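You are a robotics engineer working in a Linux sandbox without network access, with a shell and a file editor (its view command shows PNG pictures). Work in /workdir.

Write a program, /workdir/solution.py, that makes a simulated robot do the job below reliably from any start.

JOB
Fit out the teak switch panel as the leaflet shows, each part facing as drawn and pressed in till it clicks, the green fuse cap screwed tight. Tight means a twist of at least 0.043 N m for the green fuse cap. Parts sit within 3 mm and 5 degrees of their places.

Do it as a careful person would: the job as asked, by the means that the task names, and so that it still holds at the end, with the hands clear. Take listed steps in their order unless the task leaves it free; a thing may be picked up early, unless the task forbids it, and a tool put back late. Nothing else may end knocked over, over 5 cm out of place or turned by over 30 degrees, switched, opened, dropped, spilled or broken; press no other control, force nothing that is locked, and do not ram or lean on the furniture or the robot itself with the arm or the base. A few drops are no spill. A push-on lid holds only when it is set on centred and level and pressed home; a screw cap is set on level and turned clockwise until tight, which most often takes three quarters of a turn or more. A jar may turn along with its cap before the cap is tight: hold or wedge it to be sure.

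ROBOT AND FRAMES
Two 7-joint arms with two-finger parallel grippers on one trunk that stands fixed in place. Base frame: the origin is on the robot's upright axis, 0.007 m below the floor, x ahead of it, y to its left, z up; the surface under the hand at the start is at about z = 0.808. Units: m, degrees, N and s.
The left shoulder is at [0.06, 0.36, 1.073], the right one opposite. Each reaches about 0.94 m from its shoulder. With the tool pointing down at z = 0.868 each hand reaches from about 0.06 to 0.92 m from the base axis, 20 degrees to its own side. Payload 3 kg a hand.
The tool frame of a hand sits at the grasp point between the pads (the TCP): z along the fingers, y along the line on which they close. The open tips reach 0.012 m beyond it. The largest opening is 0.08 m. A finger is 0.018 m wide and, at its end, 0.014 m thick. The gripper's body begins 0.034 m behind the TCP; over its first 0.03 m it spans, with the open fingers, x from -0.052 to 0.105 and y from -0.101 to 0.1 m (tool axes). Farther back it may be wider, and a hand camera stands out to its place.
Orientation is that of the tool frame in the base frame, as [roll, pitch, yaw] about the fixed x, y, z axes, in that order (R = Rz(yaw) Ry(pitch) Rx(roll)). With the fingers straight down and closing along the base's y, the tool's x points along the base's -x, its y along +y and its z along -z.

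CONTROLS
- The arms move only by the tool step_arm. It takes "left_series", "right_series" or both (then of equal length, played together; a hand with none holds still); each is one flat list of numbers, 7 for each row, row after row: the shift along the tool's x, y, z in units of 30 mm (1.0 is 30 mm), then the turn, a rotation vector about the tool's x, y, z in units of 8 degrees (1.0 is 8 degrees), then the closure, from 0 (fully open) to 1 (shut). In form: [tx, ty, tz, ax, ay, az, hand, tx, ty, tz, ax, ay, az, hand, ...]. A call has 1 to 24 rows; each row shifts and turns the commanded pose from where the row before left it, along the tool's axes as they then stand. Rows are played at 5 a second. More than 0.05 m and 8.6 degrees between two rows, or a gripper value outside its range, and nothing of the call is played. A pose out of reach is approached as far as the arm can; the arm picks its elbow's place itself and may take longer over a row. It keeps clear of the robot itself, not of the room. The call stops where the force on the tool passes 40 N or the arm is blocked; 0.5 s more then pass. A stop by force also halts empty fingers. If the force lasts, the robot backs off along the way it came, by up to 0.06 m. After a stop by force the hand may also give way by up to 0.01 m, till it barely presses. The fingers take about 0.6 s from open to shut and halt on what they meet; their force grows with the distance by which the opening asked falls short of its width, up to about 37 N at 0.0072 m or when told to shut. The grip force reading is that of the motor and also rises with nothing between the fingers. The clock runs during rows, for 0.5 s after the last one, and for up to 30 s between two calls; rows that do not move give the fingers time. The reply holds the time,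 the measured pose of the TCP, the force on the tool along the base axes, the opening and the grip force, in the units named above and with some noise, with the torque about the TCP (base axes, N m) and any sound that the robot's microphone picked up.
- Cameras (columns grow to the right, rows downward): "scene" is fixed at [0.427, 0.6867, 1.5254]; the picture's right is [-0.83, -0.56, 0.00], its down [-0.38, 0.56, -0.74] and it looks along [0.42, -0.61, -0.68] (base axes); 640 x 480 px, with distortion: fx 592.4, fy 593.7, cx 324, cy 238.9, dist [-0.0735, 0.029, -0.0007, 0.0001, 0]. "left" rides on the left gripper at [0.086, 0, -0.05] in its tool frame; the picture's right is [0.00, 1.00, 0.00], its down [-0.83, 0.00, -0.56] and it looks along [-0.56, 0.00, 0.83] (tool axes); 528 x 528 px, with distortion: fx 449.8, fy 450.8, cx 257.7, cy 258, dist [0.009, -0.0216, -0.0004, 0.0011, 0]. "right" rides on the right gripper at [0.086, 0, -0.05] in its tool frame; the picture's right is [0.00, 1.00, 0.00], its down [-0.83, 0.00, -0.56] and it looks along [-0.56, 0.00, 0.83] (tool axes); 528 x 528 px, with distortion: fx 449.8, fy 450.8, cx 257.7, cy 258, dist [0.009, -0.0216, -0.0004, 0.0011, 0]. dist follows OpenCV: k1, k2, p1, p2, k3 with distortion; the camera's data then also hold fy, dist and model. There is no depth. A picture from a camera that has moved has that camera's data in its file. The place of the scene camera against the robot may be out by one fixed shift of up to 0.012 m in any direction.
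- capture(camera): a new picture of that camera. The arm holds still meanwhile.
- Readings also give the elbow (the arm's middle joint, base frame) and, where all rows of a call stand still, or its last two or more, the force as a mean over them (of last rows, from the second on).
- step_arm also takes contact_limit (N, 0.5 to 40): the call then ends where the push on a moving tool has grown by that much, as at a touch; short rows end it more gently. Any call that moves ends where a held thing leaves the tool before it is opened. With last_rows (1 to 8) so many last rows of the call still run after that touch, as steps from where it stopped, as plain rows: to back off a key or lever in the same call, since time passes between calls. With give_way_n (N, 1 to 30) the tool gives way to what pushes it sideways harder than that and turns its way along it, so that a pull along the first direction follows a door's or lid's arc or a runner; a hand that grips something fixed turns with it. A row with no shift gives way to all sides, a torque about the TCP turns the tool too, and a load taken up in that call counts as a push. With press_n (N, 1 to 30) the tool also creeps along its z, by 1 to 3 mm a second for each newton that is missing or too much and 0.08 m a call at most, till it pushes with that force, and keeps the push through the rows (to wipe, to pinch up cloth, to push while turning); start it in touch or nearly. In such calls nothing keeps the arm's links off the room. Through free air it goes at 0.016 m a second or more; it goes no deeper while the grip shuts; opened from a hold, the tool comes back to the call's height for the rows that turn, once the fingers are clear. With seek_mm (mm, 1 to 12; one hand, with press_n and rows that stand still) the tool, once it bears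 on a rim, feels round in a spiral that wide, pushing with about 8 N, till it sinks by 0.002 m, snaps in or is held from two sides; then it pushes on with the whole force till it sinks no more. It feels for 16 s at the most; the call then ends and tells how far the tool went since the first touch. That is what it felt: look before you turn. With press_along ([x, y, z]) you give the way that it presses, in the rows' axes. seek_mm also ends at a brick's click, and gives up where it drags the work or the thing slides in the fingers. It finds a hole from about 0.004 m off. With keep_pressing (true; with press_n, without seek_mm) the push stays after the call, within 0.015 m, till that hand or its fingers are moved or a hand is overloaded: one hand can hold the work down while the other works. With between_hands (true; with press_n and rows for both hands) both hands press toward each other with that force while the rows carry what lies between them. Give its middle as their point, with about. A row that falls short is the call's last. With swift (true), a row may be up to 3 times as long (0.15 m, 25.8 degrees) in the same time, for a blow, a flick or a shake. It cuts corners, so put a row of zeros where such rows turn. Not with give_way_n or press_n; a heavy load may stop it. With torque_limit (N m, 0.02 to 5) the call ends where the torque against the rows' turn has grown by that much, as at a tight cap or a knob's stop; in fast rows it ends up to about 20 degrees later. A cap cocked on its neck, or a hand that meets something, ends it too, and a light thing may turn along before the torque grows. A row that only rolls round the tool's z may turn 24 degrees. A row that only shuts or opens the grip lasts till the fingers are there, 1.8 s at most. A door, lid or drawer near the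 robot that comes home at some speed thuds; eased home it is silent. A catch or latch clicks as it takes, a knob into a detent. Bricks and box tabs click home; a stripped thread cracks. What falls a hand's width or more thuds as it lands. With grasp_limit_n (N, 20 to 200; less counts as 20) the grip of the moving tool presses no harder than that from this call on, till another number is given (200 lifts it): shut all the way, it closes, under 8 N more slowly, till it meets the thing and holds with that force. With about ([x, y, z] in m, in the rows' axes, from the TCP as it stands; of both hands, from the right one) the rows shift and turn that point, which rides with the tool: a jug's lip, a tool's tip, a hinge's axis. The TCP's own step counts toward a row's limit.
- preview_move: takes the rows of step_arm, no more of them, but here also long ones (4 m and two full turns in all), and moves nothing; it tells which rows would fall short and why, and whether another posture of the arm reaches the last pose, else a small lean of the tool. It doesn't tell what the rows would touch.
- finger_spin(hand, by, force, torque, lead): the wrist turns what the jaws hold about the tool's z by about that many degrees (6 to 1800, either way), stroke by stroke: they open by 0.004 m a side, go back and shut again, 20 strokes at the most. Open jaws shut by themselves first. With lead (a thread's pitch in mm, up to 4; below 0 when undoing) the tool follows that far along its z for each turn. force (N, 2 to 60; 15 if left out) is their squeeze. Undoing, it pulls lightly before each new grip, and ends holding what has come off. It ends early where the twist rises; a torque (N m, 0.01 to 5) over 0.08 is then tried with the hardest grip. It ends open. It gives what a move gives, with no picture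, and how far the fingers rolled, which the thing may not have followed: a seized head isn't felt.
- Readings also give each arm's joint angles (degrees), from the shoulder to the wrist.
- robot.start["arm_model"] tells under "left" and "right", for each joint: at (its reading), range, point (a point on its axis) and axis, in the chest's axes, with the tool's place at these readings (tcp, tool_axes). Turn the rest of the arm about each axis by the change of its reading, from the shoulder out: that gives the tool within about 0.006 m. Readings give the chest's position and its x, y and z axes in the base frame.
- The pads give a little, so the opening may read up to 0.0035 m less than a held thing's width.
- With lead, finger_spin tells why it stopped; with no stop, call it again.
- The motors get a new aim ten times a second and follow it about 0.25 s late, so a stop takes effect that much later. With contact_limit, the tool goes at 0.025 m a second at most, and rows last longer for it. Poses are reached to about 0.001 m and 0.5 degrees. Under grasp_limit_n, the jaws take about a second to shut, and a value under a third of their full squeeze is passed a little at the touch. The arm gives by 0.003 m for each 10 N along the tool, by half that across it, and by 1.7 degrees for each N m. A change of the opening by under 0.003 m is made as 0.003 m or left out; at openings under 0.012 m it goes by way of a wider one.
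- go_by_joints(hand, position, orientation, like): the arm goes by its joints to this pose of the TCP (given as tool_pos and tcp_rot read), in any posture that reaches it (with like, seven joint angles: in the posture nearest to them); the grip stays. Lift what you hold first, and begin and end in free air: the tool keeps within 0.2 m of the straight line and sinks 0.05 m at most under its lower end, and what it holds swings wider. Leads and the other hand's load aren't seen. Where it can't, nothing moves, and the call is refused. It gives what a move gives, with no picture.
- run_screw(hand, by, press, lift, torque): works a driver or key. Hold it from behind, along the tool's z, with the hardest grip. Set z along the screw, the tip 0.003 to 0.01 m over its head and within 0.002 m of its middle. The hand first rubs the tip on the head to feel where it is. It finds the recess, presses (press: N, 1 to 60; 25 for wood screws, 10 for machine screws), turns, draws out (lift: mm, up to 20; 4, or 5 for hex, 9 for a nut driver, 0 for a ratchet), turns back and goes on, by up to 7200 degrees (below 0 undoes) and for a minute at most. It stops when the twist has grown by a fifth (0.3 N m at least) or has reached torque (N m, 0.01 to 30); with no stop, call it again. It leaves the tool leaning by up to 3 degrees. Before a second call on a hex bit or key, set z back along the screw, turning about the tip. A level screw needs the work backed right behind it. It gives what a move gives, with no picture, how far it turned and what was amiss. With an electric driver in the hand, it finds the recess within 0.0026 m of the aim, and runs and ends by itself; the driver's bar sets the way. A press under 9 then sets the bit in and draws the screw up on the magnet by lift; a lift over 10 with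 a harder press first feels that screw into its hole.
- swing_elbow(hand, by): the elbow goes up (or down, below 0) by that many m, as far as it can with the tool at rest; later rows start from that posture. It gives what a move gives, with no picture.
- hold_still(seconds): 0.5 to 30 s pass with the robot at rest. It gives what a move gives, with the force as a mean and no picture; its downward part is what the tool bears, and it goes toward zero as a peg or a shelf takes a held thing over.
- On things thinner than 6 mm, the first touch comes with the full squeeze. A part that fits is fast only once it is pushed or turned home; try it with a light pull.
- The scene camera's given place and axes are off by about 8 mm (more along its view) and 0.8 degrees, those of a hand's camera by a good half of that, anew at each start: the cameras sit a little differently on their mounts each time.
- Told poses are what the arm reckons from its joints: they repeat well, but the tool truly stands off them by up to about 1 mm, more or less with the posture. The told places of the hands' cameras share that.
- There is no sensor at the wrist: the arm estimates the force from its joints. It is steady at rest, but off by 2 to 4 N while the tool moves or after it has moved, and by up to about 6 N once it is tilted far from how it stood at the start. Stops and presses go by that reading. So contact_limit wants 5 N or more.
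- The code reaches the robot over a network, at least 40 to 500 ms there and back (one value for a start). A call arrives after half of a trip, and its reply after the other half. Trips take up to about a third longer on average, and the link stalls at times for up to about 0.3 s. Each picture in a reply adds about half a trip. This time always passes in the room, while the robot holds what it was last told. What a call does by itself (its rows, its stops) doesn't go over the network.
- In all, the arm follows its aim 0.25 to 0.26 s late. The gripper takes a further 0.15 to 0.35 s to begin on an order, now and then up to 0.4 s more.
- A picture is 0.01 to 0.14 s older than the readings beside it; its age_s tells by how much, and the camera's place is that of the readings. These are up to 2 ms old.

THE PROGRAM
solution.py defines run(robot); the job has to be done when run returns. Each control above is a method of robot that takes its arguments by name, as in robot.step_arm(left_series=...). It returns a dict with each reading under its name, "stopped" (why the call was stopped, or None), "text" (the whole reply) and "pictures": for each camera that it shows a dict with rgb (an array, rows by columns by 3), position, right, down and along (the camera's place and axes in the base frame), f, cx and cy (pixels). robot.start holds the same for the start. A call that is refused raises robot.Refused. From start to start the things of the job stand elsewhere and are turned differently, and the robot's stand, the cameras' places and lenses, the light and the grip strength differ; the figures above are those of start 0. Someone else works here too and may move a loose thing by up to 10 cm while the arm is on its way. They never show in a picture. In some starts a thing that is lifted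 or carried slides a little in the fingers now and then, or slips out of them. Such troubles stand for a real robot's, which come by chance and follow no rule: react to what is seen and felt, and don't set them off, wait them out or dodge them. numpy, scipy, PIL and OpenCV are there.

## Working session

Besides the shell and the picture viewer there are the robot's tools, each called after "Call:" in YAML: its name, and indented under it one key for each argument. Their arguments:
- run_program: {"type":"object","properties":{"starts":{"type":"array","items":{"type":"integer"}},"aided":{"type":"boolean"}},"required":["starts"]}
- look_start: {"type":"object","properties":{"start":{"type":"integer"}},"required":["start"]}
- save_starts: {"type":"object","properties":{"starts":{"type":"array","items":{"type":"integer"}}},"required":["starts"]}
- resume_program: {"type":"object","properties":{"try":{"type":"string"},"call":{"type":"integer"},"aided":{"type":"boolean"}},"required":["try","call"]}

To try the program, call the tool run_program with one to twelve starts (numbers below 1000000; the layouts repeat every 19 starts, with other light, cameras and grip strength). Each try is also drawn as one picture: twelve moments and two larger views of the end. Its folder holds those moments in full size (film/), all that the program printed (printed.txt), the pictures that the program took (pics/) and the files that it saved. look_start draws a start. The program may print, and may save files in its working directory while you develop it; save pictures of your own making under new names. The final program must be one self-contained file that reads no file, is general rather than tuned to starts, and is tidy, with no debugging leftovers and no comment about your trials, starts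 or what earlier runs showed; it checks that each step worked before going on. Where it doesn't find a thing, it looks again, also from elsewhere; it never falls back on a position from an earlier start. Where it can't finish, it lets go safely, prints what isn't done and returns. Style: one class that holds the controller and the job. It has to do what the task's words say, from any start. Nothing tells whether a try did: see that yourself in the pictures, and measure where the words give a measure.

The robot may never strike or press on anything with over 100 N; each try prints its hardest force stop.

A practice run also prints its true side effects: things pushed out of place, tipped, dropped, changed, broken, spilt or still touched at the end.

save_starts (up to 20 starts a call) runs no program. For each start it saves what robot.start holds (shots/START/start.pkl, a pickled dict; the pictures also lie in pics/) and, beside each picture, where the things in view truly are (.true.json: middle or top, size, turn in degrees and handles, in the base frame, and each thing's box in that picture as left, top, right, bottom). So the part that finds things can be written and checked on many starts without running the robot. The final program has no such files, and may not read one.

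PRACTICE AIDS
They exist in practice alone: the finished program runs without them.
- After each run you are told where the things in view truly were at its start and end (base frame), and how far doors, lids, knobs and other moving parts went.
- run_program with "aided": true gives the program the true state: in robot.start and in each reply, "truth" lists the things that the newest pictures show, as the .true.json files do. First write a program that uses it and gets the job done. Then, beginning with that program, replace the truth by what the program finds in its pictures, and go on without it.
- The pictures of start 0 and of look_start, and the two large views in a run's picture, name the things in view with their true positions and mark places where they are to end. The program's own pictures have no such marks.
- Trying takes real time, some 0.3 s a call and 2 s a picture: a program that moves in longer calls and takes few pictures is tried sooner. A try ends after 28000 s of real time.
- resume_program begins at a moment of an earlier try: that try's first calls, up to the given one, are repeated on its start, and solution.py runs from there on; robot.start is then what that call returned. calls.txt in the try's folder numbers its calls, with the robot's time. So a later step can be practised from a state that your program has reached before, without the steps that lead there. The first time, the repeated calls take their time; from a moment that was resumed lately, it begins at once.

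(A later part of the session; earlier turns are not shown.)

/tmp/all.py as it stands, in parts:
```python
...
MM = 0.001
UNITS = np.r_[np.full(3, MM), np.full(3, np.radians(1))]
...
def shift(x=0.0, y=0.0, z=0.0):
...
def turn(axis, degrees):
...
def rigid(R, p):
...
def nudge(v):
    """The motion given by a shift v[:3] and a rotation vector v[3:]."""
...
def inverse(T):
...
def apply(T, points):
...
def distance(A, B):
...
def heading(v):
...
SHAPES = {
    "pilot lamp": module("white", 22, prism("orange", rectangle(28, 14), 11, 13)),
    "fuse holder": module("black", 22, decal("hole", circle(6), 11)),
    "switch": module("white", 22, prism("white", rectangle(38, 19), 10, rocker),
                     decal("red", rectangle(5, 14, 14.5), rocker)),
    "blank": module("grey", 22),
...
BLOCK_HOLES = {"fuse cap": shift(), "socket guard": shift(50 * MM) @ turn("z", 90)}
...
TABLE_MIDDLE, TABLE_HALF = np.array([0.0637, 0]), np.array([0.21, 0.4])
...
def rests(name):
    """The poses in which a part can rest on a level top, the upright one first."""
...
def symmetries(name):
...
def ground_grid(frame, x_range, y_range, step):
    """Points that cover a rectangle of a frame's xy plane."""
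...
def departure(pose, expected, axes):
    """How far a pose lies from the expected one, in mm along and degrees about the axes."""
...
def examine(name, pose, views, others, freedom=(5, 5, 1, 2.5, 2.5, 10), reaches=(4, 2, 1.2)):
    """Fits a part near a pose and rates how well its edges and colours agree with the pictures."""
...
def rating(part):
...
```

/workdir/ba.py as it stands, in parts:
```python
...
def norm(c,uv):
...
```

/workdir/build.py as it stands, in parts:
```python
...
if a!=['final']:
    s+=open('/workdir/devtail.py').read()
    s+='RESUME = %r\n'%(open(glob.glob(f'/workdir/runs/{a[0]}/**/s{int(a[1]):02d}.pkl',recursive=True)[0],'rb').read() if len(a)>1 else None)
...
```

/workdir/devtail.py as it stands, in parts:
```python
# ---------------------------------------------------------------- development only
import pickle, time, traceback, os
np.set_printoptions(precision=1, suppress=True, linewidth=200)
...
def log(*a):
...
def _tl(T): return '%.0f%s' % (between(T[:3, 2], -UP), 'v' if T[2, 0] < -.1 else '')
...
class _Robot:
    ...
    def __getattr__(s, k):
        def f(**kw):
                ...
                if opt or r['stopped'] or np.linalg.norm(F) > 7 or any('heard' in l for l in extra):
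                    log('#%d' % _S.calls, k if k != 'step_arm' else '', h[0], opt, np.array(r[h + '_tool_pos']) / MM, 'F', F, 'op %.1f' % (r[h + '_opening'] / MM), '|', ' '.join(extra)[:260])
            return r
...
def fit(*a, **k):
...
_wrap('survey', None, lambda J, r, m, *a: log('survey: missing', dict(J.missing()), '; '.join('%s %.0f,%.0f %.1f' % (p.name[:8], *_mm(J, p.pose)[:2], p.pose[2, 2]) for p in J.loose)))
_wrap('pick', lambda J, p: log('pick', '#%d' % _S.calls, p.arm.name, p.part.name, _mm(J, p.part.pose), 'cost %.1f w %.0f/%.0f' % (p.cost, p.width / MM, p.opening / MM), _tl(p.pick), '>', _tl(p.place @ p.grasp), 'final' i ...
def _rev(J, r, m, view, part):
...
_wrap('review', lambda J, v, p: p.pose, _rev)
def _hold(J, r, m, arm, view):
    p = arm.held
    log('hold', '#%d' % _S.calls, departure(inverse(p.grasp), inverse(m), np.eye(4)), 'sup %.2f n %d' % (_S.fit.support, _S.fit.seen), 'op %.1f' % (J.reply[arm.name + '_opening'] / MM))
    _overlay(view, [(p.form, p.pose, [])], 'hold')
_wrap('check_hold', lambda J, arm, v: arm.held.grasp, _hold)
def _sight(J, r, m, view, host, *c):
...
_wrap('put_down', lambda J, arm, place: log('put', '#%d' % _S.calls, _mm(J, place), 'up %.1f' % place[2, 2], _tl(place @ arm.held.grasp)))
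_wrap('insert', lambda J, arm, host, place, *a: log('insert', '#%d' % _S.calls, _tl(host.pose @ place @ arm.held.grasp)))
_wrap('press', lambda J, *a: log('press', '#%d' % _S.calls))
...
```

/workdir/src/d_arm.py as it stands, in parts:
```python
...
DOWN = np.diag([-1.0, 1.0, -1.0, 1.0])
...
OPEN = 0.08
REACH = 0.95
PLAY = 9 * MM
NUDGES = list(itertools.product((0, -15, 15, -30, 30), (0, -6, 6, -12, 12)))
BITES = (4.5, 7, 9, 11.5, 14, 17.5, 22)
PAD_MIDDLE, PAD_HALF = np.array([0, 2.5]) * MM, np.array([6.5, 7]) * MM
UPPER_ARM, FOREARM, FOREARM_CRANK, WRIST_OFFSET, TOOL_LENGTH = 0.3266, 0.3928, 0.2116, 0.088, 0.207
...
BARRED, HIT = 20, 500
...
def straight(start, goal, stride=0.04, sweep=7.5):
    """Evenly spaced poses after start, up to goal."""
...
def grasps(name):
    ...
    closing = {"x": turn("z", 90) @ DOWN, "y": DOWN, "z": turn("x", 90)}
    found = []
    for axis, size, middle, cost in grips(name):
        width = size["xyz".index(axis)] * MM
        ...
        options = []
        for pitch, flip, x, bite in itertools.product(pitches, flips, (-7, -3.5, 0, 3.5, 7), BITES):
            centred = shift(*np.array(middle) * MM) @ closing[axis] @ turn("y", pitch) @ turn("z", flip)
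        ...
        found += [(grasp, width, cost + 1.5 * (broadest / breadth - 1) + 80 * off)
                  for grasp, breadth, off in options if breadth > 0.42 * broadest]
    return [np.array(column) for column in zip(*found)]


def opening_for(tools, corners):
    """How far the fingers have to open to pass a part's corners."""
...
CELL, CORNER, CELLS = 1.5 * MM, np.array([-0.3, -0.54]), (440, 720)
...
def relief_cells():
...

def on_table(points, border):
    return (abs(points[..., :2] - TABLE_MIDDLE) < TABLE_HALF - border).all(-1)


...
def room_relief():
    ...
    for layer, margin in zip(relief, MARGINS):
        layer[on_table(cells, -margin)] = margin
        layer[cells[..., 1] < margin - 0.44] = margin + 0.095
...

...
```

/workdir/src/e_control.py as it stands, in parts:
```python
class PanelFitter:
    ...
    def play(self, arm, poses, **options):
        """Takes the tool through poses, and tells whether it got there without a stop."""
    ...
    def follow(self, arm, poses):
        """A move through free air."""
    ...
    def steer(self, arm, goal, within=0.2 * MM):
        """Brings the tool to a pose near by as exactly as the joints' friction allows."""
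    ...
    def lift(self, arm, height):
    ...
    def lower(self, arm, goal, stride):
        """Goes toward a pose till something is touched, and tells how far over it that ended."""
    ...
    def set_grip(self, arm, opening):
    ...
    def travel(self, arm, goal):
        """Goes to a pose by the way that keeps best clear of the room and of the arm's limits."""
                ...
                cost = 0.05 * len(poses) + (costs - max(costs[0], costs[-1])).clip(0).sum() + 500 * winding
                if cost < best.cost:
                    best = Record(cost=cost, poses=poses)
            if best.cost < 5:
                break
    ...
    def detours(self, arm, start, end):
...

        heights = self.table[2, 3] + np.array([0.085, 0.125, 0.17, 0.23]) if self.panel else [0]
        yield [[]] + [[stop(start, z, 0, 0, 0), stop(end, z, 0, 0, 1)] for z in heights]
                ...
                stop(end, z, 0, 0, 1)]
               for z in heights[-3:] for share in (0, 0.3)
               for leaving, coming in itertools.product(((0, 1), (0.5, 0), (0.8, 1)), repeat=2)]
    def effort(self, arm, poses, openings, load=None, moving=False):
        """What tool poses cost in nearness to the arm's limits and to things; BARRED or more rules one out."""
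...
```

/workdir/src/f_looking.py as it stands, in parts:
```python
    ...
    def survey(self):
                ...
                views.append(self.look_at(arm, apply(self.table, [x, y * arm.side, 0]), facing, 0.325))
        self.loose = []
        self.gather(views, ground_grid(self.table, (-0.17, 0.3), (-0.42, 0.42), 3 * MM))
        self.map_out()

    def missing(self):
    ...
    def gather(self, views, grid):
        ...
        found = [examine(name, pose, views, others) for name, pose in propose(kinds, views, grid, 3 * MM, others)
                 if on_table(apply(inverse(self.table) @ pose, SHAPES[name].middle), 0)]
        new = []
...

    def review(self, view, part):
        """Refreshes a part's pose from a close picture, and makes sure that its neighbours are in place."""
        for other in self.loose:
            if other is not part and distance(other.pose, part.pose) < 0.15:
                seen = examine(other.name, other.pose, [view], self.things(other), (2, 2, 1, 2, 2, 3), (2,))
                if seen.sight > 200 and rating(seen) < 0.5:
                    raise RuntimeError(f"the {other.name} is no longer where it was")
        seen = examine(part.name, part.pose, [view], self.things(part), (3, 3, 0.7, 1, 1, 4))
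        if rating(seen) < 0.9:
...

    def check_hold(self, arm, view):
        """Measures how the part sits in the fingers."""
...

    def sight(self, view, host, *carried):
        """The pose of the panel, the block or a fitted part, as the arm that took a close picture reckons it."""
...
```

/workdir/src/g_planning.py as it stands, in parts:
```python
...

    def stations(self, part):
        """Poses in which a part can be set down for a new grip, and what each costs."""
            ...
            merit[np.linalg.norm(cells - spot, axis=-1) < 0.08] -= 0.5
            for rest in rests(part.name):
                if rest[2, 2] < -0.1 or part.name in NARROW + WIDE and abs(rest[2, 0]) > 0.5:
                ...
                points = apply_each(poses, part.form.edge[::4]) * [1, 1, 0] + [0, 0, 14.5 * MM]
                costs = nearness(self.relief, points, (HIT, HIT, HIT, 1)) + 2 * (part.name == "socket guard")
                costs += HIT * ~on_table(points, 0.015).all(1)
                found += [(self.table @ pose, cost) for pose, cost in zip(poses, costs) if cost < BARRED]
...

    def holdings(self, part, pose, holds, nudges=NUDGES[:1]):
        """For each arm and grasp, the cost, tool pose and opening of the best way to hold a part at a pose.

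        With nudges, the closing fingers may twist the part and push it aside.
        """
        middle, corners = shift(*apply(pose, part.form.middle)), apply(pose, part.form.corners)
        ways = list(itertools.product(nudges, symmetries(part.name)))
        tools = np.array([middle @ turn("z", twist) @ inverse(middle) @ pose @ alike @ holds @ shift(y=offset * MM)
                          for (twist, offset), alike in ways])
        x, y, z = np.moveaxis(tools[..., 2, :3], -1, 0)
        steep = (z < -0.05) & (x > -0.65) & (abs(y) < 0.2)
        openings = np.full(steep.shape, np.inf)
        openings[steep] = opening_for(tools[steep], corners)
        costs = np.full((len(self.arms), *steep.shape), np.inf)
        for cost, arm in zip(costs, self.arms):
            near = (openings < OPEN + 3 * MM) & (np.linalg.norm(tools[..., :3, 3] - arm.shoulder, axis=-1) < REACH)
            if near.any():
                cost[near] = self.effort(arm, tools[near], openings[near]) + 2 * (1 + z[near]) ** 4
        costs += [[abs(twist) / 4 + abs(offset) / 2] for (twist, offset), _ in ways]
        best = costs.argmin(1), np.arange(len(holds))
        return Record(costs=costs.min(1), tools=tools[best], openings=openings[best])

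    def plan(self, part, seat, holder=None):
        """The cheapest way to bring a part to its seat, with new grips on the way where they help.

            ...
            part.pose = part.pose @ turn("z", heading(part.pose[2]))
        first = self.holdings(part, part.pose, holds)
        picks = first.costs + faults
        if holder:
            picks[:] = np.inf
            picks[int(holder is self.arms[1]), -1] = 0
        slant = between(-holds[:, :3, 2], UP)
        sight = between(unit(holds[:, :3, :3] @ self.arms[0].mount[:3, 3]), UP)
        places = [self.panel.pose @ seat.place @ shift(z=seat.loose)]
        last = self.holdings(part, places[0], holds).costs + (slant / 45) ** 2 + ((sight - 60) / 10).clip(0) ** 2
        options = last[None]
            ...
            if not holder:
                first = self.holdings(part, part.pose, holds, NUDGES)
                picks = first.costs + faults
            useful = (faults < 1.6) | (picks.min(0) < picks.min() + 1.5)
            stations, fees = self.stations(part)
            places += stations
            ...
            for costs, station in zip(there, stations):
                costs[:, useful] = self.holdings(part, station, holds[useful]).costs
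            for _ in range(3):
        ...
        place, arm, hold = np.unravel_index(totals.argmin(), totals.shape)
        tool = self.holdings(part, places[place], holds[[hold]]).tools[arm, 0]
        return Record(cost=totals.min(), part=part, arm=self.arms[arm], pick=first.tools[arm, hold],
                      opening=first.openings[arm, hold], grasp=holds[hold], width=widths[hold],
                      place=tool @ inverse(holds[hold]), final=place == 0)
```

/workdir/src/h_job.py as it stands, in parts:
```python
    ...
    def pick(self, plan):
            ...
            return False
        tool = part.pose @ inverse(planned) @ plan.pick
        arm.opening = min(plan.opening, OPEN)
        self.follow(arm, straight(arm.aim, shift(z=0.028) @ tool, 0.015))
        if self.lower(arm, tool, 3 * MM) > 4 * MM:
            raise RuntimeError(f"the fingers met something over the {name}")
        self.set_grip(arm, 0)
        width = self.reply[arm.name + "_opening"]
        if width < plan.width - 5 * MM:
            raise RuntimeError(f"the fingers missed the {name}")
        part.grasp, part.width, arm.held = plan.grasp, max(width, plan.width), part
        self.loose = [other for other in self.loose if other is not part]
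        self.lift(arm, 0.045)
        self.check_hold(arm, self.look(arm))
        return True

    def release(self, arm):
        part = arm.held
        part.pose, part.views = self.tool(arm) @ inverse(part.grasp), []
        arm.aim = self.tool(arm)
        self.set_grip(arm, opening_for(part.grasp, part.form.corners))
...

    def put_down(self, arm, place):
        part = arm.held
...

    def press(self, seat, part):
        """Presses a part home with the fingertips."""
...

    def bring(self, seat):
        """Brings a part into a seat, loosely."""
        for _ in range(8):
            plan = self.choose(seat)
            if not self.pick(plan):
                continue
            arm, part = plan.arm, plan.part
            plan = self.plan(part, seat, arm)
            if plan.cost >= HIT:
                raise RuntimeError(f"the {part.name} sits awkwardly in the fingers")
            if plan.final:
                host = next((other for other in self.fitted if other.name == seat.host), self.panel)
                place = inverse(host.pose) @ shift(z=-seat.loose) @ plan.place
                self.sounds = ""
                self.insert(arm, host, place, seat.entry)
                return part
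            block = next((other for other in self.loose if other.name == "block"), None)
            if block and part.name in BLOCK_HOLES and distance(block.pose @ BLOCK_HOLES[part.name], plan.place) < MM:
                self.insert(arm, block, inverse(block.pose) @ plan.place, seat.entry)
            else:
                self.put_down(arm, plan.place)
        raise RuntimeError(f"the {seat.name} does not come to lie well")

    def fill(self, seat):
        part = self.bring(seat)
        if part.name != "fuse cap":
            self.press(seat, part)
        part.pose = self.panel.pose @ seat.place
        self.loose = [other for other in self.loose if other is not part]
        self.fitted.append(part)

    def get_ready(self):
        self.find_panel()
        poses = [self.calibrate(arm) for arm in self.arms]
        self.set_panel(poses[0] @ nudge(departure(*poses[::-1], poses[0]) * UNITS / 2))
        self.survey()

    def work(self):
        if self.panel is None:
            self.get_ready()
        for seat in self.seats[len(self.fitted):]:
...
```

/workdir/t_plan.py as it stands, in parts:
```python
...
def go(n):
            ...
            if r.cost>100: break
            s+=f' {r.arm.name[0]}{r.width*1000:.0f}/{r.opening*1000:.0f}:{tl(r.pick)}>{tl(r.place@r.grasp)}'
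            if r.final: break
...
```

```bash
cd /workdir && python - <<'E'
p='src/g_planning.py'; s=open(p).read()
a=s.index('    def holdings'); b=s.index('    def plan(')
s=s[:a]+'''    def holdings(self, part, pose, holds, nudges=NUDGES[:1]):
        """For each arm and grasp, the cost and the tool pose of the best way to hold a part at a pose.

        With nudges, the closing fingers may twist the part and push it aside.
        """
        middle, corners = shift(*apply(pose, part.form.middle)), apply(pose, part.form.corners)
        ways = list(itertools.product(nudges, symmetries(part.name)))
        poses = np.array([middle @ turn("z", twist) @ inverse(middle) @ pose @ alike for (twist, _), alike in ways])
        asides = np.array([shift(y=offset * MM) for (_, offset), _ in ways])
        fees = np.array([abs(twist) / 4 + abs(offset) / 2 for (twist, offset), _ in ways])
        x, y, z = poses[:, 2, :3] @ holds[:, :3, :3].T
        way, hold = np.nonzero((z < -0.05) & (x > -0.65) & (abs(y) < 0.2))
        tools = poses[way] @ holds[hold] @ asides[way]
        openings = opening_for(tools, corners)
        costs = np.full((len(self.arms), *z.shape), np.inf)
        for cost, arm in zip(costs, self.arms):
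            near = (openings < OPEN + 3 * MM) & (np.linalg.norm(tools[:, :3, 3] - arm.shoulder, axis=1) < REACH)
            if near.any():
                cost[way[near], hold[near]] = self.effort(arm, tools[near], openings[near])
        costs += fees[:, None] + 2 * (1 + z) ** 4
        best = costs.argmin(1)
        return costs.min(1), poses[best] @ holds @ asides[best]

'''+s[b:]
s=s.replace('''        first = self.holdings(part, part.pose, holds)
        picks = first.costs + faults
        if holder:
            picks[:] = np.inf
            picks[int(holder is self.arms[1]), -1] = 0
''','''        picks, tools = self.holdings(part, part.pose, holds)
        picks += faults
        if holder:
            picks[:] = np.inf
            picks[int(holder is self.arms[1]), -1] = 0
''').replace('''                first = self.holdings(part, part.pose, holds, NUDGES)
                picks = first.costs + faults
''','''                picks, tools = self.holdings(part, part.pose, holds, NUDGES)
                picks += faults
''').replace('holds).costs +','holds)[0] +').replace('holds[useful]).costs','holds[useful])[0]').replace('holds[[hold]]).tools[arm, 0]','holds[[hold]])[1][arm, 0]')
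s=s.replace('''pick=first.tools[arm, hold],
                      opening=first.openings[arm, hold], grasp''','''pick=tools[arm, hold],
                      grasp''')
s=s.replace('''            useful = (faults < 1.6) | (picks.min(0) < picks.min() + 1.5)
''','''            useful = (faults < 1.3) | (picks.min(0) < picks.min() + 1.5) | np.isfinite(last).any(0) & (slant > 25)
''')
a=s.index('    def stations'); b=s.index('            for rest in rests(part.name):')
s=s[:a]+'''    def free_spots(self):
        """Bare spots of the table, the roomiest first."""
        cells = relief_cells()
        free = (self.relief[0] < 3 * MM) & (inland(cells) > 0.02) & (cells[..., 0] < 0.14)
        room = cv2.distanceTransform(free.astype(np.uint8), cv2.DIST_L2, 5) * CELL
        merit = np.minimum(room, 0.05) + 0.1 * room - 0.03 * cells[..., 0] - (room < 0.02)
        for _ in range(7):
            spot = cells.reshape(-1, 2)[merit.argmax()]
            merit[np.linalg.norm(cells - spot, axis=-1) < 0.07] -= 0.5
            yield spot

    def stations(self, part):
        """Poses in which a part can be set down for a new grip, and what each costs."""
        found = [(block.pose @ BLOCK_HOLES[part.name], 0) for block in self.loose
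                 if block.name == "block" and part.name in BLOCK_HOLES]
        for spot in self.free_spots():
            fee = 2 * (part.name == "socket guard") + 20 * max(0.1 - inland(spot), 0)
            fee += distance(self.table @ shift(*spot), part.pose)
'''+s[b:]
s=s.replace('''(HIT, HIT, HIT, 1)) + 2 * (part.name == "socket guard")
                costs += HIT * ~on_table(points, 0.015).all(1)''','''(HIT, HIT, HIT, 1)) + HIT * (inland(points).min(1) < 0.015) + fee''')
open(p,'w').write(s)

p='src/d_arm.py'; s=open(p).read()
s=s.replace('''def on_table(points, border):
    return (abs(points[..., :2] - TABLE_MIDDLE) < TABLE_HALF - border).all(-1)
''','''def inland(points):
    """How far points lie inside the table's edge."""
    return (TABLE_HALF - abs(points[..., :2] - TABLE_MIDDLE)).min(-1)
''').replace('on_table(cells, -margin)','inland(cells) > -margin')
s=s.replace('''BITES = (4.5, 7, 9, 11.5, 14, 17.5, 22)
''','')
s=s.replace('''    found = []
    for axis, size''','''    shifts, bites = np.arange(-7, 8, 3.5), (4.5, 7, 9, 11.5, 14, 17.5, 22)
    if name == "fuse cap":
        shifts, bites = np.arange(-9, 10, 1.5), np.arange(4.5, 16, 1.25)
    found = []
    for axis, size''').replace('(-7, -3.5, 0, 3.5, 7), BITES','shifts, bites').replace('breadth > 0.42 * broadest','breadth > 0.36 * broadest')
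open(p,'w').write(s)

p='src/e_control.py'; s=open(p).read()
s=s.replace('''                if cost < best.cost:
                    best = Record(cost=cost, poses=poses)
            if best.cost < 5:''','''                if arm.held:
                    over = apply(inverse(self.table), poses[:, :3, 3])
                    cost += (over[:, 2] * (1 + 40 * (0.1 - inland(over)).clip(0))).sum()
                if cost < best.cost:
                    best = Record(cost=cost, poses=poses)
            if best.cost < 5:''')
s=s.replace('np.array([0.085, 0.125, 0.17, 0.23])','np.array([0.07, 0.085, 0.1, 0.125, 0.17, 0.23])')
s=s.replace('for z in heights[-3:]','for z in heights[-4:]')
open(p,'w').write(s)

p='src/f_looking.py'; s=open(p).read()
s=s.replace('on_table(apply(inverse(self.table) @ pose, SHAPES[name].middle), 0)','inland(apply(inverse(self.table) @ pose, SHAPES[name].middle)) > 0')
a=s.index('    def check_hold'); b=s.index('    def sight')
s=s[:a]+'''    def check_hold(self, arm, view, twist=0):
        """Measures how the part sits in the fingers, and tells whether it has stayed put.

        twist is the most by which it may be turned about the upright from where it is expected.
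        """
        part = arm.held
        if self.reply[arm.name + "_opening"] < part.width - 6 * MM:
            raise RuntimeError(f"the {part.name} has left the fingers")
        steady = seen = fit(part.form, view.tool @ inverse(part.grasp), [view], (1, 0.4, 0.1, 0.2, 0.1, 0.3),
                            axes=view.tool @ turn("y", -55), reaches=(1.5, 0.7))
        freedom = (3, 0.7 + abs(twist) / 5, 3, 1 + abs(twist) / 4, 4, 1 + abs(twist) / 4)
        for shifts, pitches in (((-4, 0, 4), (-12, 0, 12)), ((-12, -7, 0, 7, 12), range(-45, 46, 15))):
            for x, z, pitch, yaw in itertools.product(shifts, shifts, pitches, {0, twist / 2, twist}):
                tool = rigid(turn("z", yaw)[:3, :3] @ view.tool[:3, :3], view.tool[:3, 3])
                pose = tool @ shift(x * MM, 0, z * MM) @ turn("y", pitch) @ inverse(part.grasp)
                trial = fit(part.form, pose, [view], freedom, axes=view.tool, reaches=(3, 1.5, 0.7))
                if trial.support > max(seen.support, steady.support + 0.12) and trial.seen > steady.seen / 3:
                    seen = trial
            if seen.support > 0.42:
                break
        if seen.support < 0.25:
            raise RuntimeError(f"the {part.name} is not made out in the fingers")
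        part.pose, part.grasp, part.support = seen.pose, inverse(seen.pose) @ view.tool, seen.support
        return seen is steady

'''+s[b:]
s=s.replace('''        self.loose = []
        self.gather(views, ground_grid(self.table, (-0.17, 0.3), (-0.42, 0.42), 3 * MM))
''','''        self.loose = []
        self.gather(views, ground_grid(self.table, (-0.17, 0.3), (-0.42, 0.42), 3 * MM))
        self.gather(views, ground_grid(self.panel.pose, (-0.12, 0.12), (-0.15, 0.15), 3 * MM))
''')
open(p,'w').write(s)

p='src/h_job.py'; s=open(p).read()
a=s.index('        tool = part.pose @ inverse(planned) @ plan.pick'); b=s.index('    def release')
s=s[:a]+'''        tool = part.pose @ inverse(planned) @ plan.pick
        arm.opening = min(opening_for(tool, apply(part.pose, part.form.corners)), OPEN)
        self.follow(arm, straight(arm.aim, shift(z=0.028) @ tool, 0.015))
        if self.lower(arm, tool, 3 * MM) > 4 * MM:
            raise RuntimeError(f"the fingers met something over the {name}")
        self.set_grip(arm, 0)
        width = self.reply[arm.name + "_opening"]
        if width < plan.width - 5 * MM:
            raise RuntimeError(f"the fingers missed the {name}")
        error = departure(self.tool(arm), tool, tool) * [1, 0, 1, 0, 1, 0] * UNITS
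        part.grasp, part.width, arm.held = plan.grasp @ nudge(error), max(width, plan.width), part
        twist = min((heading((part.pose @ alike @ plan.grasp @ inverse(tool))[:, 0])
                     for alike in symmetries(name)), key=abs)
        self.loose = [other for other in self.loose if other is not part]
        self.lift(arm, 0.03)
        self.check_hold(arm, self.look(arm), twist if abs(twist) > 5 else 0)
        return True

'''+s[b:]
a=s.index('    def put_down'); b=s.index('    def press')
s=s[:a]+'''    def carry(self, arm, seat):
        """Takes the held part to its seat, or else to a place for a new grip; tells whether it was the seat."""
        part, misses = arm.held, 0
        plan = self.plan(part, seat, arm)
        for _ in range(7):
            if plan.cost >= HIT:
                break
            host, entry = self.host_of(plan, seat)
            self.travel(arm, shift(z=entry + 0.016) @ plan.place @ part.grasp)
            view = self.look(arm)
            if not self.check_hold(arm, view):
                plan = self.plan(part, seat, arm)
            elif host is None:
                self.check_neighbours(view, part)
                self.put_down(arm, plan.place)
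                return False
            elif self.insert(arm, self.sight(view, host, part) @ inverse(host.pose) @ plan.place, entry, misses):
                return plan.final
            else:
                misses += 1
        raise RuntimeError(f"the {part.name} does not go to its place in this grip")

    def host_of(self, plan, seat):
        """What the part is to be stuck into, if anything, and how deep."""
        if plan.final:
            return next((part for part in self.fitted if part.name == seat.host), self.panel), seat.entry
        if plan.place[2, 3] - self.table[2, 3] > 0.012 and plan.part.name in BLOCK_HOLES and plan.place[2, 2] > 0.99:
            return next(part for part in self.loose if part.name == "block"), seat.entry
        return None, 0

    def put_down(self, arm, place):
        if self.lower(arm, place @ arm.held.grasp, 2 * MM) > 4 * MM:
            raise RuntimeError(f"something lies where the {arm.held.name} was to be set down")
        self.release(arm)

    def insert(self, arm, place, entry, misses):
        """Feeds the held part in, as deep as the hand has room, and lets go; tells whether it went in."""
        part = arm.held
        rim = shift(z=entry) @ place @ part.grasp
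        depths = np.arange(4 * MM, entry, MM / 2)
        costs = self.effort(arm, np.array([shift(z=-depth) @ rim for depth in depths]),
                            np.full(len(depths), opening_for(part.grasp, part.form.corners)))
        depth = depths[costs < costs[0] + 1].max(initial=depths[0])
        self.sounds = ""
        self.steer(arm, shift(z=2 * MM) @ rim)
        self.lower(arm, shift(z=-2 * MM - depth) @ arm.aim, 0.8 * MM)
        if rim[2, 3] - self.tool(arm)[2, 3] < 3 * MM and misses:
            self.play(arm, [arm.aim] * 3, press_n=8, seek_mm=3, press_along=list(-arm.aim[2, :3]))
            arm.aim = self.tool(arm)
        if rim[2, 3] - self.tool(arm)[2, 3] < 3 * MM:
            self.lift(arm, 0.012)
            return False
        self.release(arm)
        return True

'''+s[b:]
a=s.index('    def bring'); b=s.index('    def get_ready')
s=s[:a]+'''    def bring(self, seat):
        """Brings a part into a seat, loosely."""
        for _ in range(8):
            plan = self.choose(seat)
            if self.pick(plan) and self.carry(plan.arm, seat):
                return plan.part
        raise RuntimeError(f"the {seat.name} does not come to lie well")

    def free_hands(self):
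        """Sets down what the hands still hold, on a bare spot, and lifts them clear."""
        for arm in self.arms:
            if arm.held:
                self.lift(arm, 0.02)
                self.set_grip(arm, 0)
            if arm.held and self.reply[arm.name + "_opening"] > 3 * MM:
                self.map_out()
                part = arm.held
                poses = np.array([self.table @ shift(*spot, 0.06) @ turn("z", yaw) @ DOWN
                                  for spot in self.free_spots() for yaw in range(0, 360, 30)])
                costs = self.effort(arm, shift(z=-0.04) @ poses, np.full(len(poses), OPEN))
                self.travel(arm, poses[np.argmin(costs + np.arange(len(poses)) / 12)])
                self.lower(arm, shift(z=-0.045) @ arm.aim, 1.5 * MM)
                self.set_grip(arm, part.width + 2 * PLAY)
            elif arm.opening == 0:
                self.set_grip(arm, self.reply[arm.name + "_opening"] + PLAY)
            arm.held = None
            if arm.aim[2, 3] < self.table[2, 3] + 0.1:
                self.lift(arm, 0.04)

    def fill(self, seat):
        for attempt in range(4):
            try:
                if attempt:
                    self.free_hands()
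                    self.survey()
                part = self.bring(seat)
                if part.name != "fuse cap":
                    self.press(seat, part)
                break
            except RuntimeError as trouble:
                last = trouble
        else:
            raise last
        part.pose = self.panel.pose @ seat.place
        self.loose = [other for other in self.loose if other is not part]
        self.fitted.append(part)

'''+s[b:]
open(p,'w').write(s)

p='src/g_planning.py'; s=open(p).read()
s=s.replace('''place=tool @ inverse(holds[hold]), final''','''place=shift(z=-seat.loose * (place == 0)) @ tool @ inverse(holds[hold]), final''')
open(p,'w').write(s)
p='src/f_looking.py'; s=open(p).read()
s=s.replace('''    def review(self, view, part):
        """Refreshes a part's pose from a close picture, and makes sure that its neighbours are in place."""
        for other in self.loose:
            if other is not part and distance(other.pose, part.pose) < 0.15:
                seen = examine(other.name, other.pose, [view], self.things(other), (2, 2, 1, 2, 2, 3), (2,))
                if seen.sight > 200 and rating(seen) < 0.5:
                    raise RuntimeError(f"the {other.name} is no longer where it was")
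''','''    def check_neighbours(self, view, part):
        for other in self.loose:
            if other is not part and distance(other.pose, part.pose) < 0.15:
                others = self.things(other) + [(part.form, part.pose)]
                seen = examine(other.name, other.pose, [view], others, (2, 2, 1, 2, 2, 3), (2,))
                if seen.sight > 200 and rating(seen) < 0.3:
                    raise RuntimeError(f"the {other.name} is no longer where it was")

    def review(self, view, part):
        """Refreshes a part's pose from a close picture."""
        self.check_neighbours(view, part)
''')
open(p,'w').write(s)
p='devtail.py'; s=open(p).read()
s=s.replace("'cost %.1f w %.0f/%.0f' % (p.cost, p.width / MM, p.opening / MM)","'cost %.1f w %.0f/%.0f' % (p.cost, p.width / MM, opening_for(p.pick, apply(p.part.pose, p.part.form.corners)) / MM)")
s=s.replace('def _hold(J, r, m, arm, view):','def _hold(J, r, m, arm, view, *a):').replace("log('hold', '#%d'","log('hold' if r else 'SLID', '#%d'").replace("'sup %.2f n %d' % (_S.fit.support, _S.fit.seen), 'op","'sup %.2f' % p.support, 'op").replace("lambda J, arm, v: arm.held.grasp","lambda J, arm, *a: arm.held.grasp")
s=s.replace("lambda J, arm, host, place, *a: log('insert', '#%d' % _S.calls, _tl(host.pose @ place @ arm.held.grasp)))","lambda J, arm, place, *a: log('insert', '#%d' % _S.calls, _tl(place @ arm.held.grasp)), lambda J, r, *a: r or log('MISS'))")
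s=s.replace("""opt, np.array(r[h + '_tool_pos']) / MM, 'F', F, 'op %.1f' % (r[h + '_opening'] / MM), '|', ' '.join(extra)[:260])""","""'CL' if list(opt) == ['contact_limit'] else opt or '', np.array(r[h + '_tool_pos']) / MM, 'F', F, 'op %.1f' % (r[h + '_opening'] / MM), re.sub(r'stopped in row (\\d+) \\(\\w+ hand\\): the force on the tool changed by as much.*got', r'TOUCH\\1', ' '.join(extra))[:260])""").replace('import pickle, time,','import re, pickle, time,')
open(p,'w').write(s)
p='t_plan.py'; s=open(p).read()
s=s.replace("{r.opening*1000:.0f}","{opening_for(r.pick,apply(p.pose,p.form.corners))*1000:.0f}")
open(p,'w').write(s)
E
python build.py; python t_plan.py 10 11
```

```text
10 45s: pilot  11 r38/54:4>5 r45/54:30v>55 | fuse h 4 l45/54:35v>50 | switch 5 l45/54:34v>50 l45/54:20>20 | switch 1 l45/54:30>30 | switch 6 l45/54:50>35v l45/54:30>30 | switch 7 l45/54:14v>70 l45/54:35>35 | regula 2 l45/54:20>20 | main s 0 r45/54:0>0 | blank 7 l45/54:4>5 l45/54:35v>50 | switch 4 l45/54:34v>50 l45/54:0>0 | socket 0 r45/54:1>0 | switch 11 r45/64:29v>55 | bell p 6 l45/54:44>40v l45/54:0>0 | cover  3 r60/69:0>0 | cover  3 l60/69:10>10 | socket 7 r11/43:36>35 | knob 3 l26/35:16>20 | fuse c 13 r23/32:30>0 l18/27:40v>50
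11 55s: pilot  10 r45/54:6>5 r45/54:30v>55 | fuse h 1 r45/54:20>20 | switch 4 r45/54:34v>50 | switch 7 l45/54:6>5 r45/54:35v>50 | switch 7 l45/54:2>5 r45/54:35v>50 | switch 6 l45/54:30v>55 r45/54:0>0 | regula 2 l45/54:31>30 | main s 0 r45/54:10>10 | blank 8 l45/54:5>5 r45/54:35v>50 | switch 5 l45/54:49>35v l45/54:0>0 | socket 0 r45/54:1>0 | switch 13 r36/45:21v>21v r45/54:35v>50 | bell p 5 l45/54:50>35v l45/54:35>35 | cover  3 r60/69:0>0 | cover  3 l60/69:20>20 | socket inf!!! at [ 125. -253.] | knob 3 l26/35:28>30 | fuse c 13 r18/27:10v>10v r18/27:40v>50
```

Call:
run_program:
  starts: [7,12,3,8]

```text
start 7: the program ran to its end; ended at 663 s after 263 calls; force stops 0; side effects: none; picture: runs/015_start7/film.png
truly, at the start (base frame, m): pilot lamp module middle [0.629, -0.25, 0.818], turned -93.0 degrees; fuse holder module middle [0.664, -0.328, 0.818], turned 5.0 degrees; white switch module middle [0.768, 0.24, 0.818], turned 68.0 degrees; white switch module middle [0.654, 0.225, 0.818], turned 102.0 degrees; white switch module middle [0.671, 0.288, 0.818], turned -14.0 degrees; white switch module middle [0.934, 0.233, 0.818], turned 137.0 degrees; fan regulator module middle [0.771, 0.077, 0.828], turned -96.0 degrees; red main switch module middle [0.821, -0.439, 0.825], turned 103.0 degrees; grey blank module middle [0.833, 0.236, 0.818], turned -95.0 degrees; white switch module middle [0.58, -0.174, 0.818], turned 86.0 degrees; socket module middle [0.734, -0.262, 0.824], turned -87.0 degrees; white switch module middle [0.585, -0.429, 0.825], turned -88.0 degrees; blue bell push module middle [0.661, 0.098, 0.818], turned -135.0 degrees; blue cover frame middle [0.903, 0.155, 0.812], turned -6.0 degrees; blue cover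 frame middle [0.848, -0.362, 0.812], turned -6.0 degrees; green fuse cap middle [0.6, -0.35, 0.816], turned 175.0 degrees
truly, at the end (base frame, m): white switch module middle [0.768, 0.24, 0.818], turned 68.0 degrees; white switch module middle [0.654, 0.225, 0.818], turned 102.0 degrees; white switch module middle [0.671, 0.288, 0.818], turned -14.0 degrees; white switch module middle [0.934, 0.233, 0.818], turned 137.0 degrees; fan regulator module middle [0.771, 0.077, 0.828], turned -96.0 degrees; red main switch module middle [0.821, -0.439, 0.825], turned 103.0 degrees; grey blank module middle [0.833, 0.236, 0.818], turned -95.0 degrees; white switch module middle [0.585, -0.429, 0.825], turned -88.0 degrees; blue bell push module middle [0.661, 0.098, 0.818], turned -135.0 degrees; blue cover frame middle [0.903, 0.155, 0.812], turned -6.0 degrees; blue cover frame middle [0.848, -0.362, 0.812], turned -6.0 degrees; green fuse cap middle [0.6, -0.35, 0.816], turned 175.0 degrees; black regulator knob middle [0.658, 0.163, 0.815], turned 60.0 degrees; drilled pine block middle [0.706, -0.424, 0.814], turned -6.0 degrees; teak switch panel middle [0.721, -0.089, 0.83], turned -96.0 degrees; right store cupboard door middle [0.555, -0.272, 0.448], turned to 0.0 degrees (shut 0.0, open 108.0)
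truly, parts that move: right store cupboard door turns from 0 (shut) to 108 (open) degrees: 0 at the start, 0 to 0 on the way, 0 at the end
!! review #163 the switch is no longer where it was
!! review #197 the switch is no longer where it was
!! review #229 the switch is no longer where it was
!! review #263 the switch is no longer where it was
ended: the switch is no longer where it was
fitted 2 calls 263 cpu 171

start 12: the program ran to its end; ended at 1061 s after 475 calls; force stops 0; side effects: sb switch1 is still touched; picture: runs/015_start12/film.png
truly, at the start (base frame, m): pilot lamp module middle [0.601, -0.366, 0.813], turned -58.0 degrees; fuse holder module middle [0.781, -0.246, 0.813], turned 78.0 degrees; white switch module middle [0.614, 0.144, 0.813], turned -10.0 degrees; white switch module middle [0.662, 0.271, 0.813], turned 120.0 degrees; white switch module middle [0.785, 0.097, 0.813], turned 96.0 degrees; white switch module middle [0.732, 0.251, 0.821], turned -125.0 degrees; fan regulator module middle [0.683, 0.111, 0.824], turned 148.0 degrees; red main switch module middle [0.683, -0.228, 0.821], turned -93.0 degrees; grey blank module middle [0.74, 0.201, 0.819], turned -92.0 degrees; white switch module middle [0.613, -0.252, 0.821], turned -117.0 degrees; socket module middle [0.869, -0.417, 0.819], turned -166.0 degrees; white switch module middle [0.703, -0.332, 0.813], turned 52.0 degrees; blue bell push module middle [0.65, 0.209, 0.821], turned -82.0 degrees; blue cover frame middle [0.906, 0.203, 0.808], turned 0.0 degrees; blue cover frame middle [0.857, -0.334, 0.808], turned -5.0 degrees; green fuse cap middle [0.829, -0.32, 0.812], turned -34.0 degrees
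truly, at the end (base frame, m): pilot lamp module middle [0.773, 0.036, 0.844], turned 87.0 degrees; fuse holder module middle [0.771, 0.013, 0.843], turned -93.0 degrees; white switch module middle [0.76, -0.061, 0.873], turned -95.0 degrees; white switch module middle [0.662, 0.271, 0.813], turned 120.0 degrees; white switch module middle [0.786, 0.1, 0.813], turned 90.0 degrees; white switch module middle [0.769, -0.033, 0.852], turned -94.0 degrees; fan regulator module middle [0.683, 0.115, 0.824], turned 151.0 degrees; red main switch module middle [0.683, -0.228, 0.821], turned -93.0 degrees; grey blank module middle [0.74, 0.201, 0.819], turned -92.0 degrees; white switch module middle [0.77, -0.01, 0.845], turned -93.0 degrees; socket module middle [0.869, -0.417, 0.819], turned -166.0 degrees; white switch module middle [0.703, -0.332, 0.813], turned 52.0 degrees; blue bell push module middle [0.65, 0.209, 0.821], turned -82.0 degrees; blue cover frame middle [0.906, 0.203, 0.808], turned 0.0 degrees; blue cover frame middle [0.857, -0.334, 0.808], turned -5.0 degrees; green fuse cap middle [0.829, -0.32, 0.812], turned -34.0 degrees
!! check_seated #199 the switch does not stand in its seat
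!! review #336 the switch is no longer where it was
!! fill #475 the switch does not go to its place in this grip
ended: the switch does not go to its place in this grip
fitted 3 calls 475 cpu 176

start 3: the program ran to its end; ended at 484 s after 170 calls; force stops 0; side effects: none; picture: runs/015_start3/film.png
truly, at the start (base frame, m): pilot lamp module middle [0.653, -0.226, 0.817], turned 150.0 degrees; fuse holder module middle [0.826, -0.233, 0.817], turned 116.0 degrees; white switch module middle [0.649, 0.126, 0.817], turned -155.0 degrees; white switch module middle [0.734, 0.304, 0.817], turned -129.0 degrees; white switch module middle [0.683, 0.215, 0.817], turned -3.0 degrees; white switch module middle [0.931, 0.316, 0.817], turned 1.0 degrees; fan regulator module middle [0.837, 0.133, 0.828], turned 5.0 degrees; red main switch module middle [0.65, -0.304, 0.825], turned 24.0 degrees; grey blank module middle [0.756, 0.117, 0.817], turned -61.0 degrees; white switch module middle [0.614, -0.08, 0.817], turned -176.0 degrees; socket module middle [0.739, -0.234, 0.823], turned 159.0 degrees; white switch module middle [0.674, -0.391, 0.817], turned 8.0 degrees; blue bell push module middle [0.619, 0.026, 0.817], turned -96.0 degrees; blue cover frame middle [0.913, 0.231, 0.811], turned 6.0 degrees; blue cover frame middle [0.902, -0.311, 0.811], turned -1.0 degrees; green fuse cap middle [0.826, -0.311, 0.815], turned -125.0 degrees
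truly, at the end (base frame, m): pilot lamp module middle [0.664, -0.224, 0.817], turned -1.0 degrees; fuse holder module middle [0.826, -0.233, 0.817], turned 116.0 degrees; white switch module middle [0.734, 0.304, 0.817], turned -129.0 degrees; red main switch module middle [0.65, -0.304, 0.825], turned 24.0 degrees; socket module middle [0.739, -0.234, 0.823], turned 159.0 degrees; white switch module middle [0.674, -0.391, 0.817], turned 8.0 degrees; blue cover frame middle [0.902, -0.311, 0.811], turned -1.0 degrees; green fuse cap middle [0.826, -0.311, 0.815], turned -125.0 degrees; yellow socket guard middle [0.716, -0.31, 0.818], turned -23.0 degrees; teak switch panel middle [0.751, -0.051, 0.829], turned -91.0 degrees; drilled pine block middle [0.767, -0.386, 0.813], turned -1.0 degrees; scorched batten holder middle [0.548, -0.638, 0.922], turned -1.0 degrees; switch panel leaflet middle [0.948, -0.054, 0.95], turned -91.0 degrees; right store cupboard door middle [0.603, -0.248, 0.447], turned to 0.0 degrees (shut 0.0, open 108.0)
truly, parts that move: right store cupboard door turns from 0 (shut) to 108 (open) degrees: 0 at the start, 0 to 0 on the way, 0 at the end
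!! review #68 the pilot lamp is no longer where it was
!! review #103 the pilot lamp is no longer where it was
!! review #136 the pilot lamp is no longer where it was
!! review #170 the pilot lamp is no longer where it was
ended: the pilot lamp is no longer where it was
fitted 0 calls 170 cpu 153

start 8: the program ran to its end; ended at 306 s after 126 calls; force stops 0; side effects: none; picture: runs/015_start8/film.png
truly, at the start (base frame, m): pilot lamp module middle [0.682, -0.072, 0.813], turned -76.0 degrees; fuse holder module middle [0.707, -0.138, 0.806], turned 141.0 degrees; white switch module middle [0.796, 0.435, 0.806], turned 32.0 degrees; white switch module middle [0.667, 0.255, 0.806], turned -118.0 degrees; white switch module middle [0.628, 0.463, 0.806], turned 29.0 degrees; white switch module middle [0.636, 0.361, 0.806], turned -44.0 degrees; fan regulator module middle [0.737, 0.332, 0.816], turned -92.0 degrees; red main switch module middle [0.797, -0.087, 0.813], turned -111.0 degrees; grey blank module middle [0.705, 0.429, 0.806], turned 77.0 degrees; white switch module middle [0.895, -0.234, 0.806], turned -4.0 degrees; socket module middle [0.785, -0.158, 0.812], turned -84.0 degrees; white switch module middle [0.706, -0.286, 0.806], turned 2.0 degrees; blue bell push module middle [0.781, 0.263, 0.806], turned 8.0 degrees; blue cover frame middle [0.886, 0.366, 0.8], turned 5.0 degrees; blue cover frame middle [0.93, -0.152, 0.8], turned 5.0 degrees; green fuse cap middle [0.708, -0.222, 0.804], turned -29.0 degrees
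truly, at the end (base frame, m): pilot lamp module middle [0.682, -0.072, 0.813], turned -76.0 degrees; fuse holder module middle [0.707, -0.138, 0.806], turned 141.0 degrees; white switch module middle [0.796, 0.435, 0.806], turned 32.0 degrees; white switch module middle [0.667, 0.255, 0.806], turned -118.0 degrees; white switch module middle [0.628, 0.463, 0.806], turned 29.0 degrees; white switch module middle [0.636, 0.361, 0.806], turned -44.0 degrees; fan regulator module middle [0.737, 0.332, 0.816], turned -92.0 degrees; red main switch module middle [0.797, -0.087, 0.813], turned -111.0 degrees; grey blank module middle [0.705, 0.429, 0.806], turned 77.0 degrees; white switch module middle [0.895, -0.234, 0.806], turned -4.0 degrees; socket module middle [0.785, -0.158, 0.812], turned -84.0 degrees; white switch module middle [0.706, -0.286, 0.806], turned 2.0 degrees; blue bell push module middle [0.781, 0.263, 0.806], turned 8.0 degrees; blue cover frame middle [0.886, 0.366, 0.8], turned 5.0 degrees; blue cover frame middle [0.93, -0.152, 0.8], turned 5.0 degrees; green fuse cap middle [0.708, -0.222, 0.804], turned -29.0 degrees
!! review #56 the pilot lamp is no longer where it was
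!! review #90 the pilot lamp is no longer where it was
!! survey #115 the right arm falls short of its aim
!! survey #126 the right arm falls short of its aim
ended: the right arm falls short of its aim
fitted 0 calls 126 cpu 76
```

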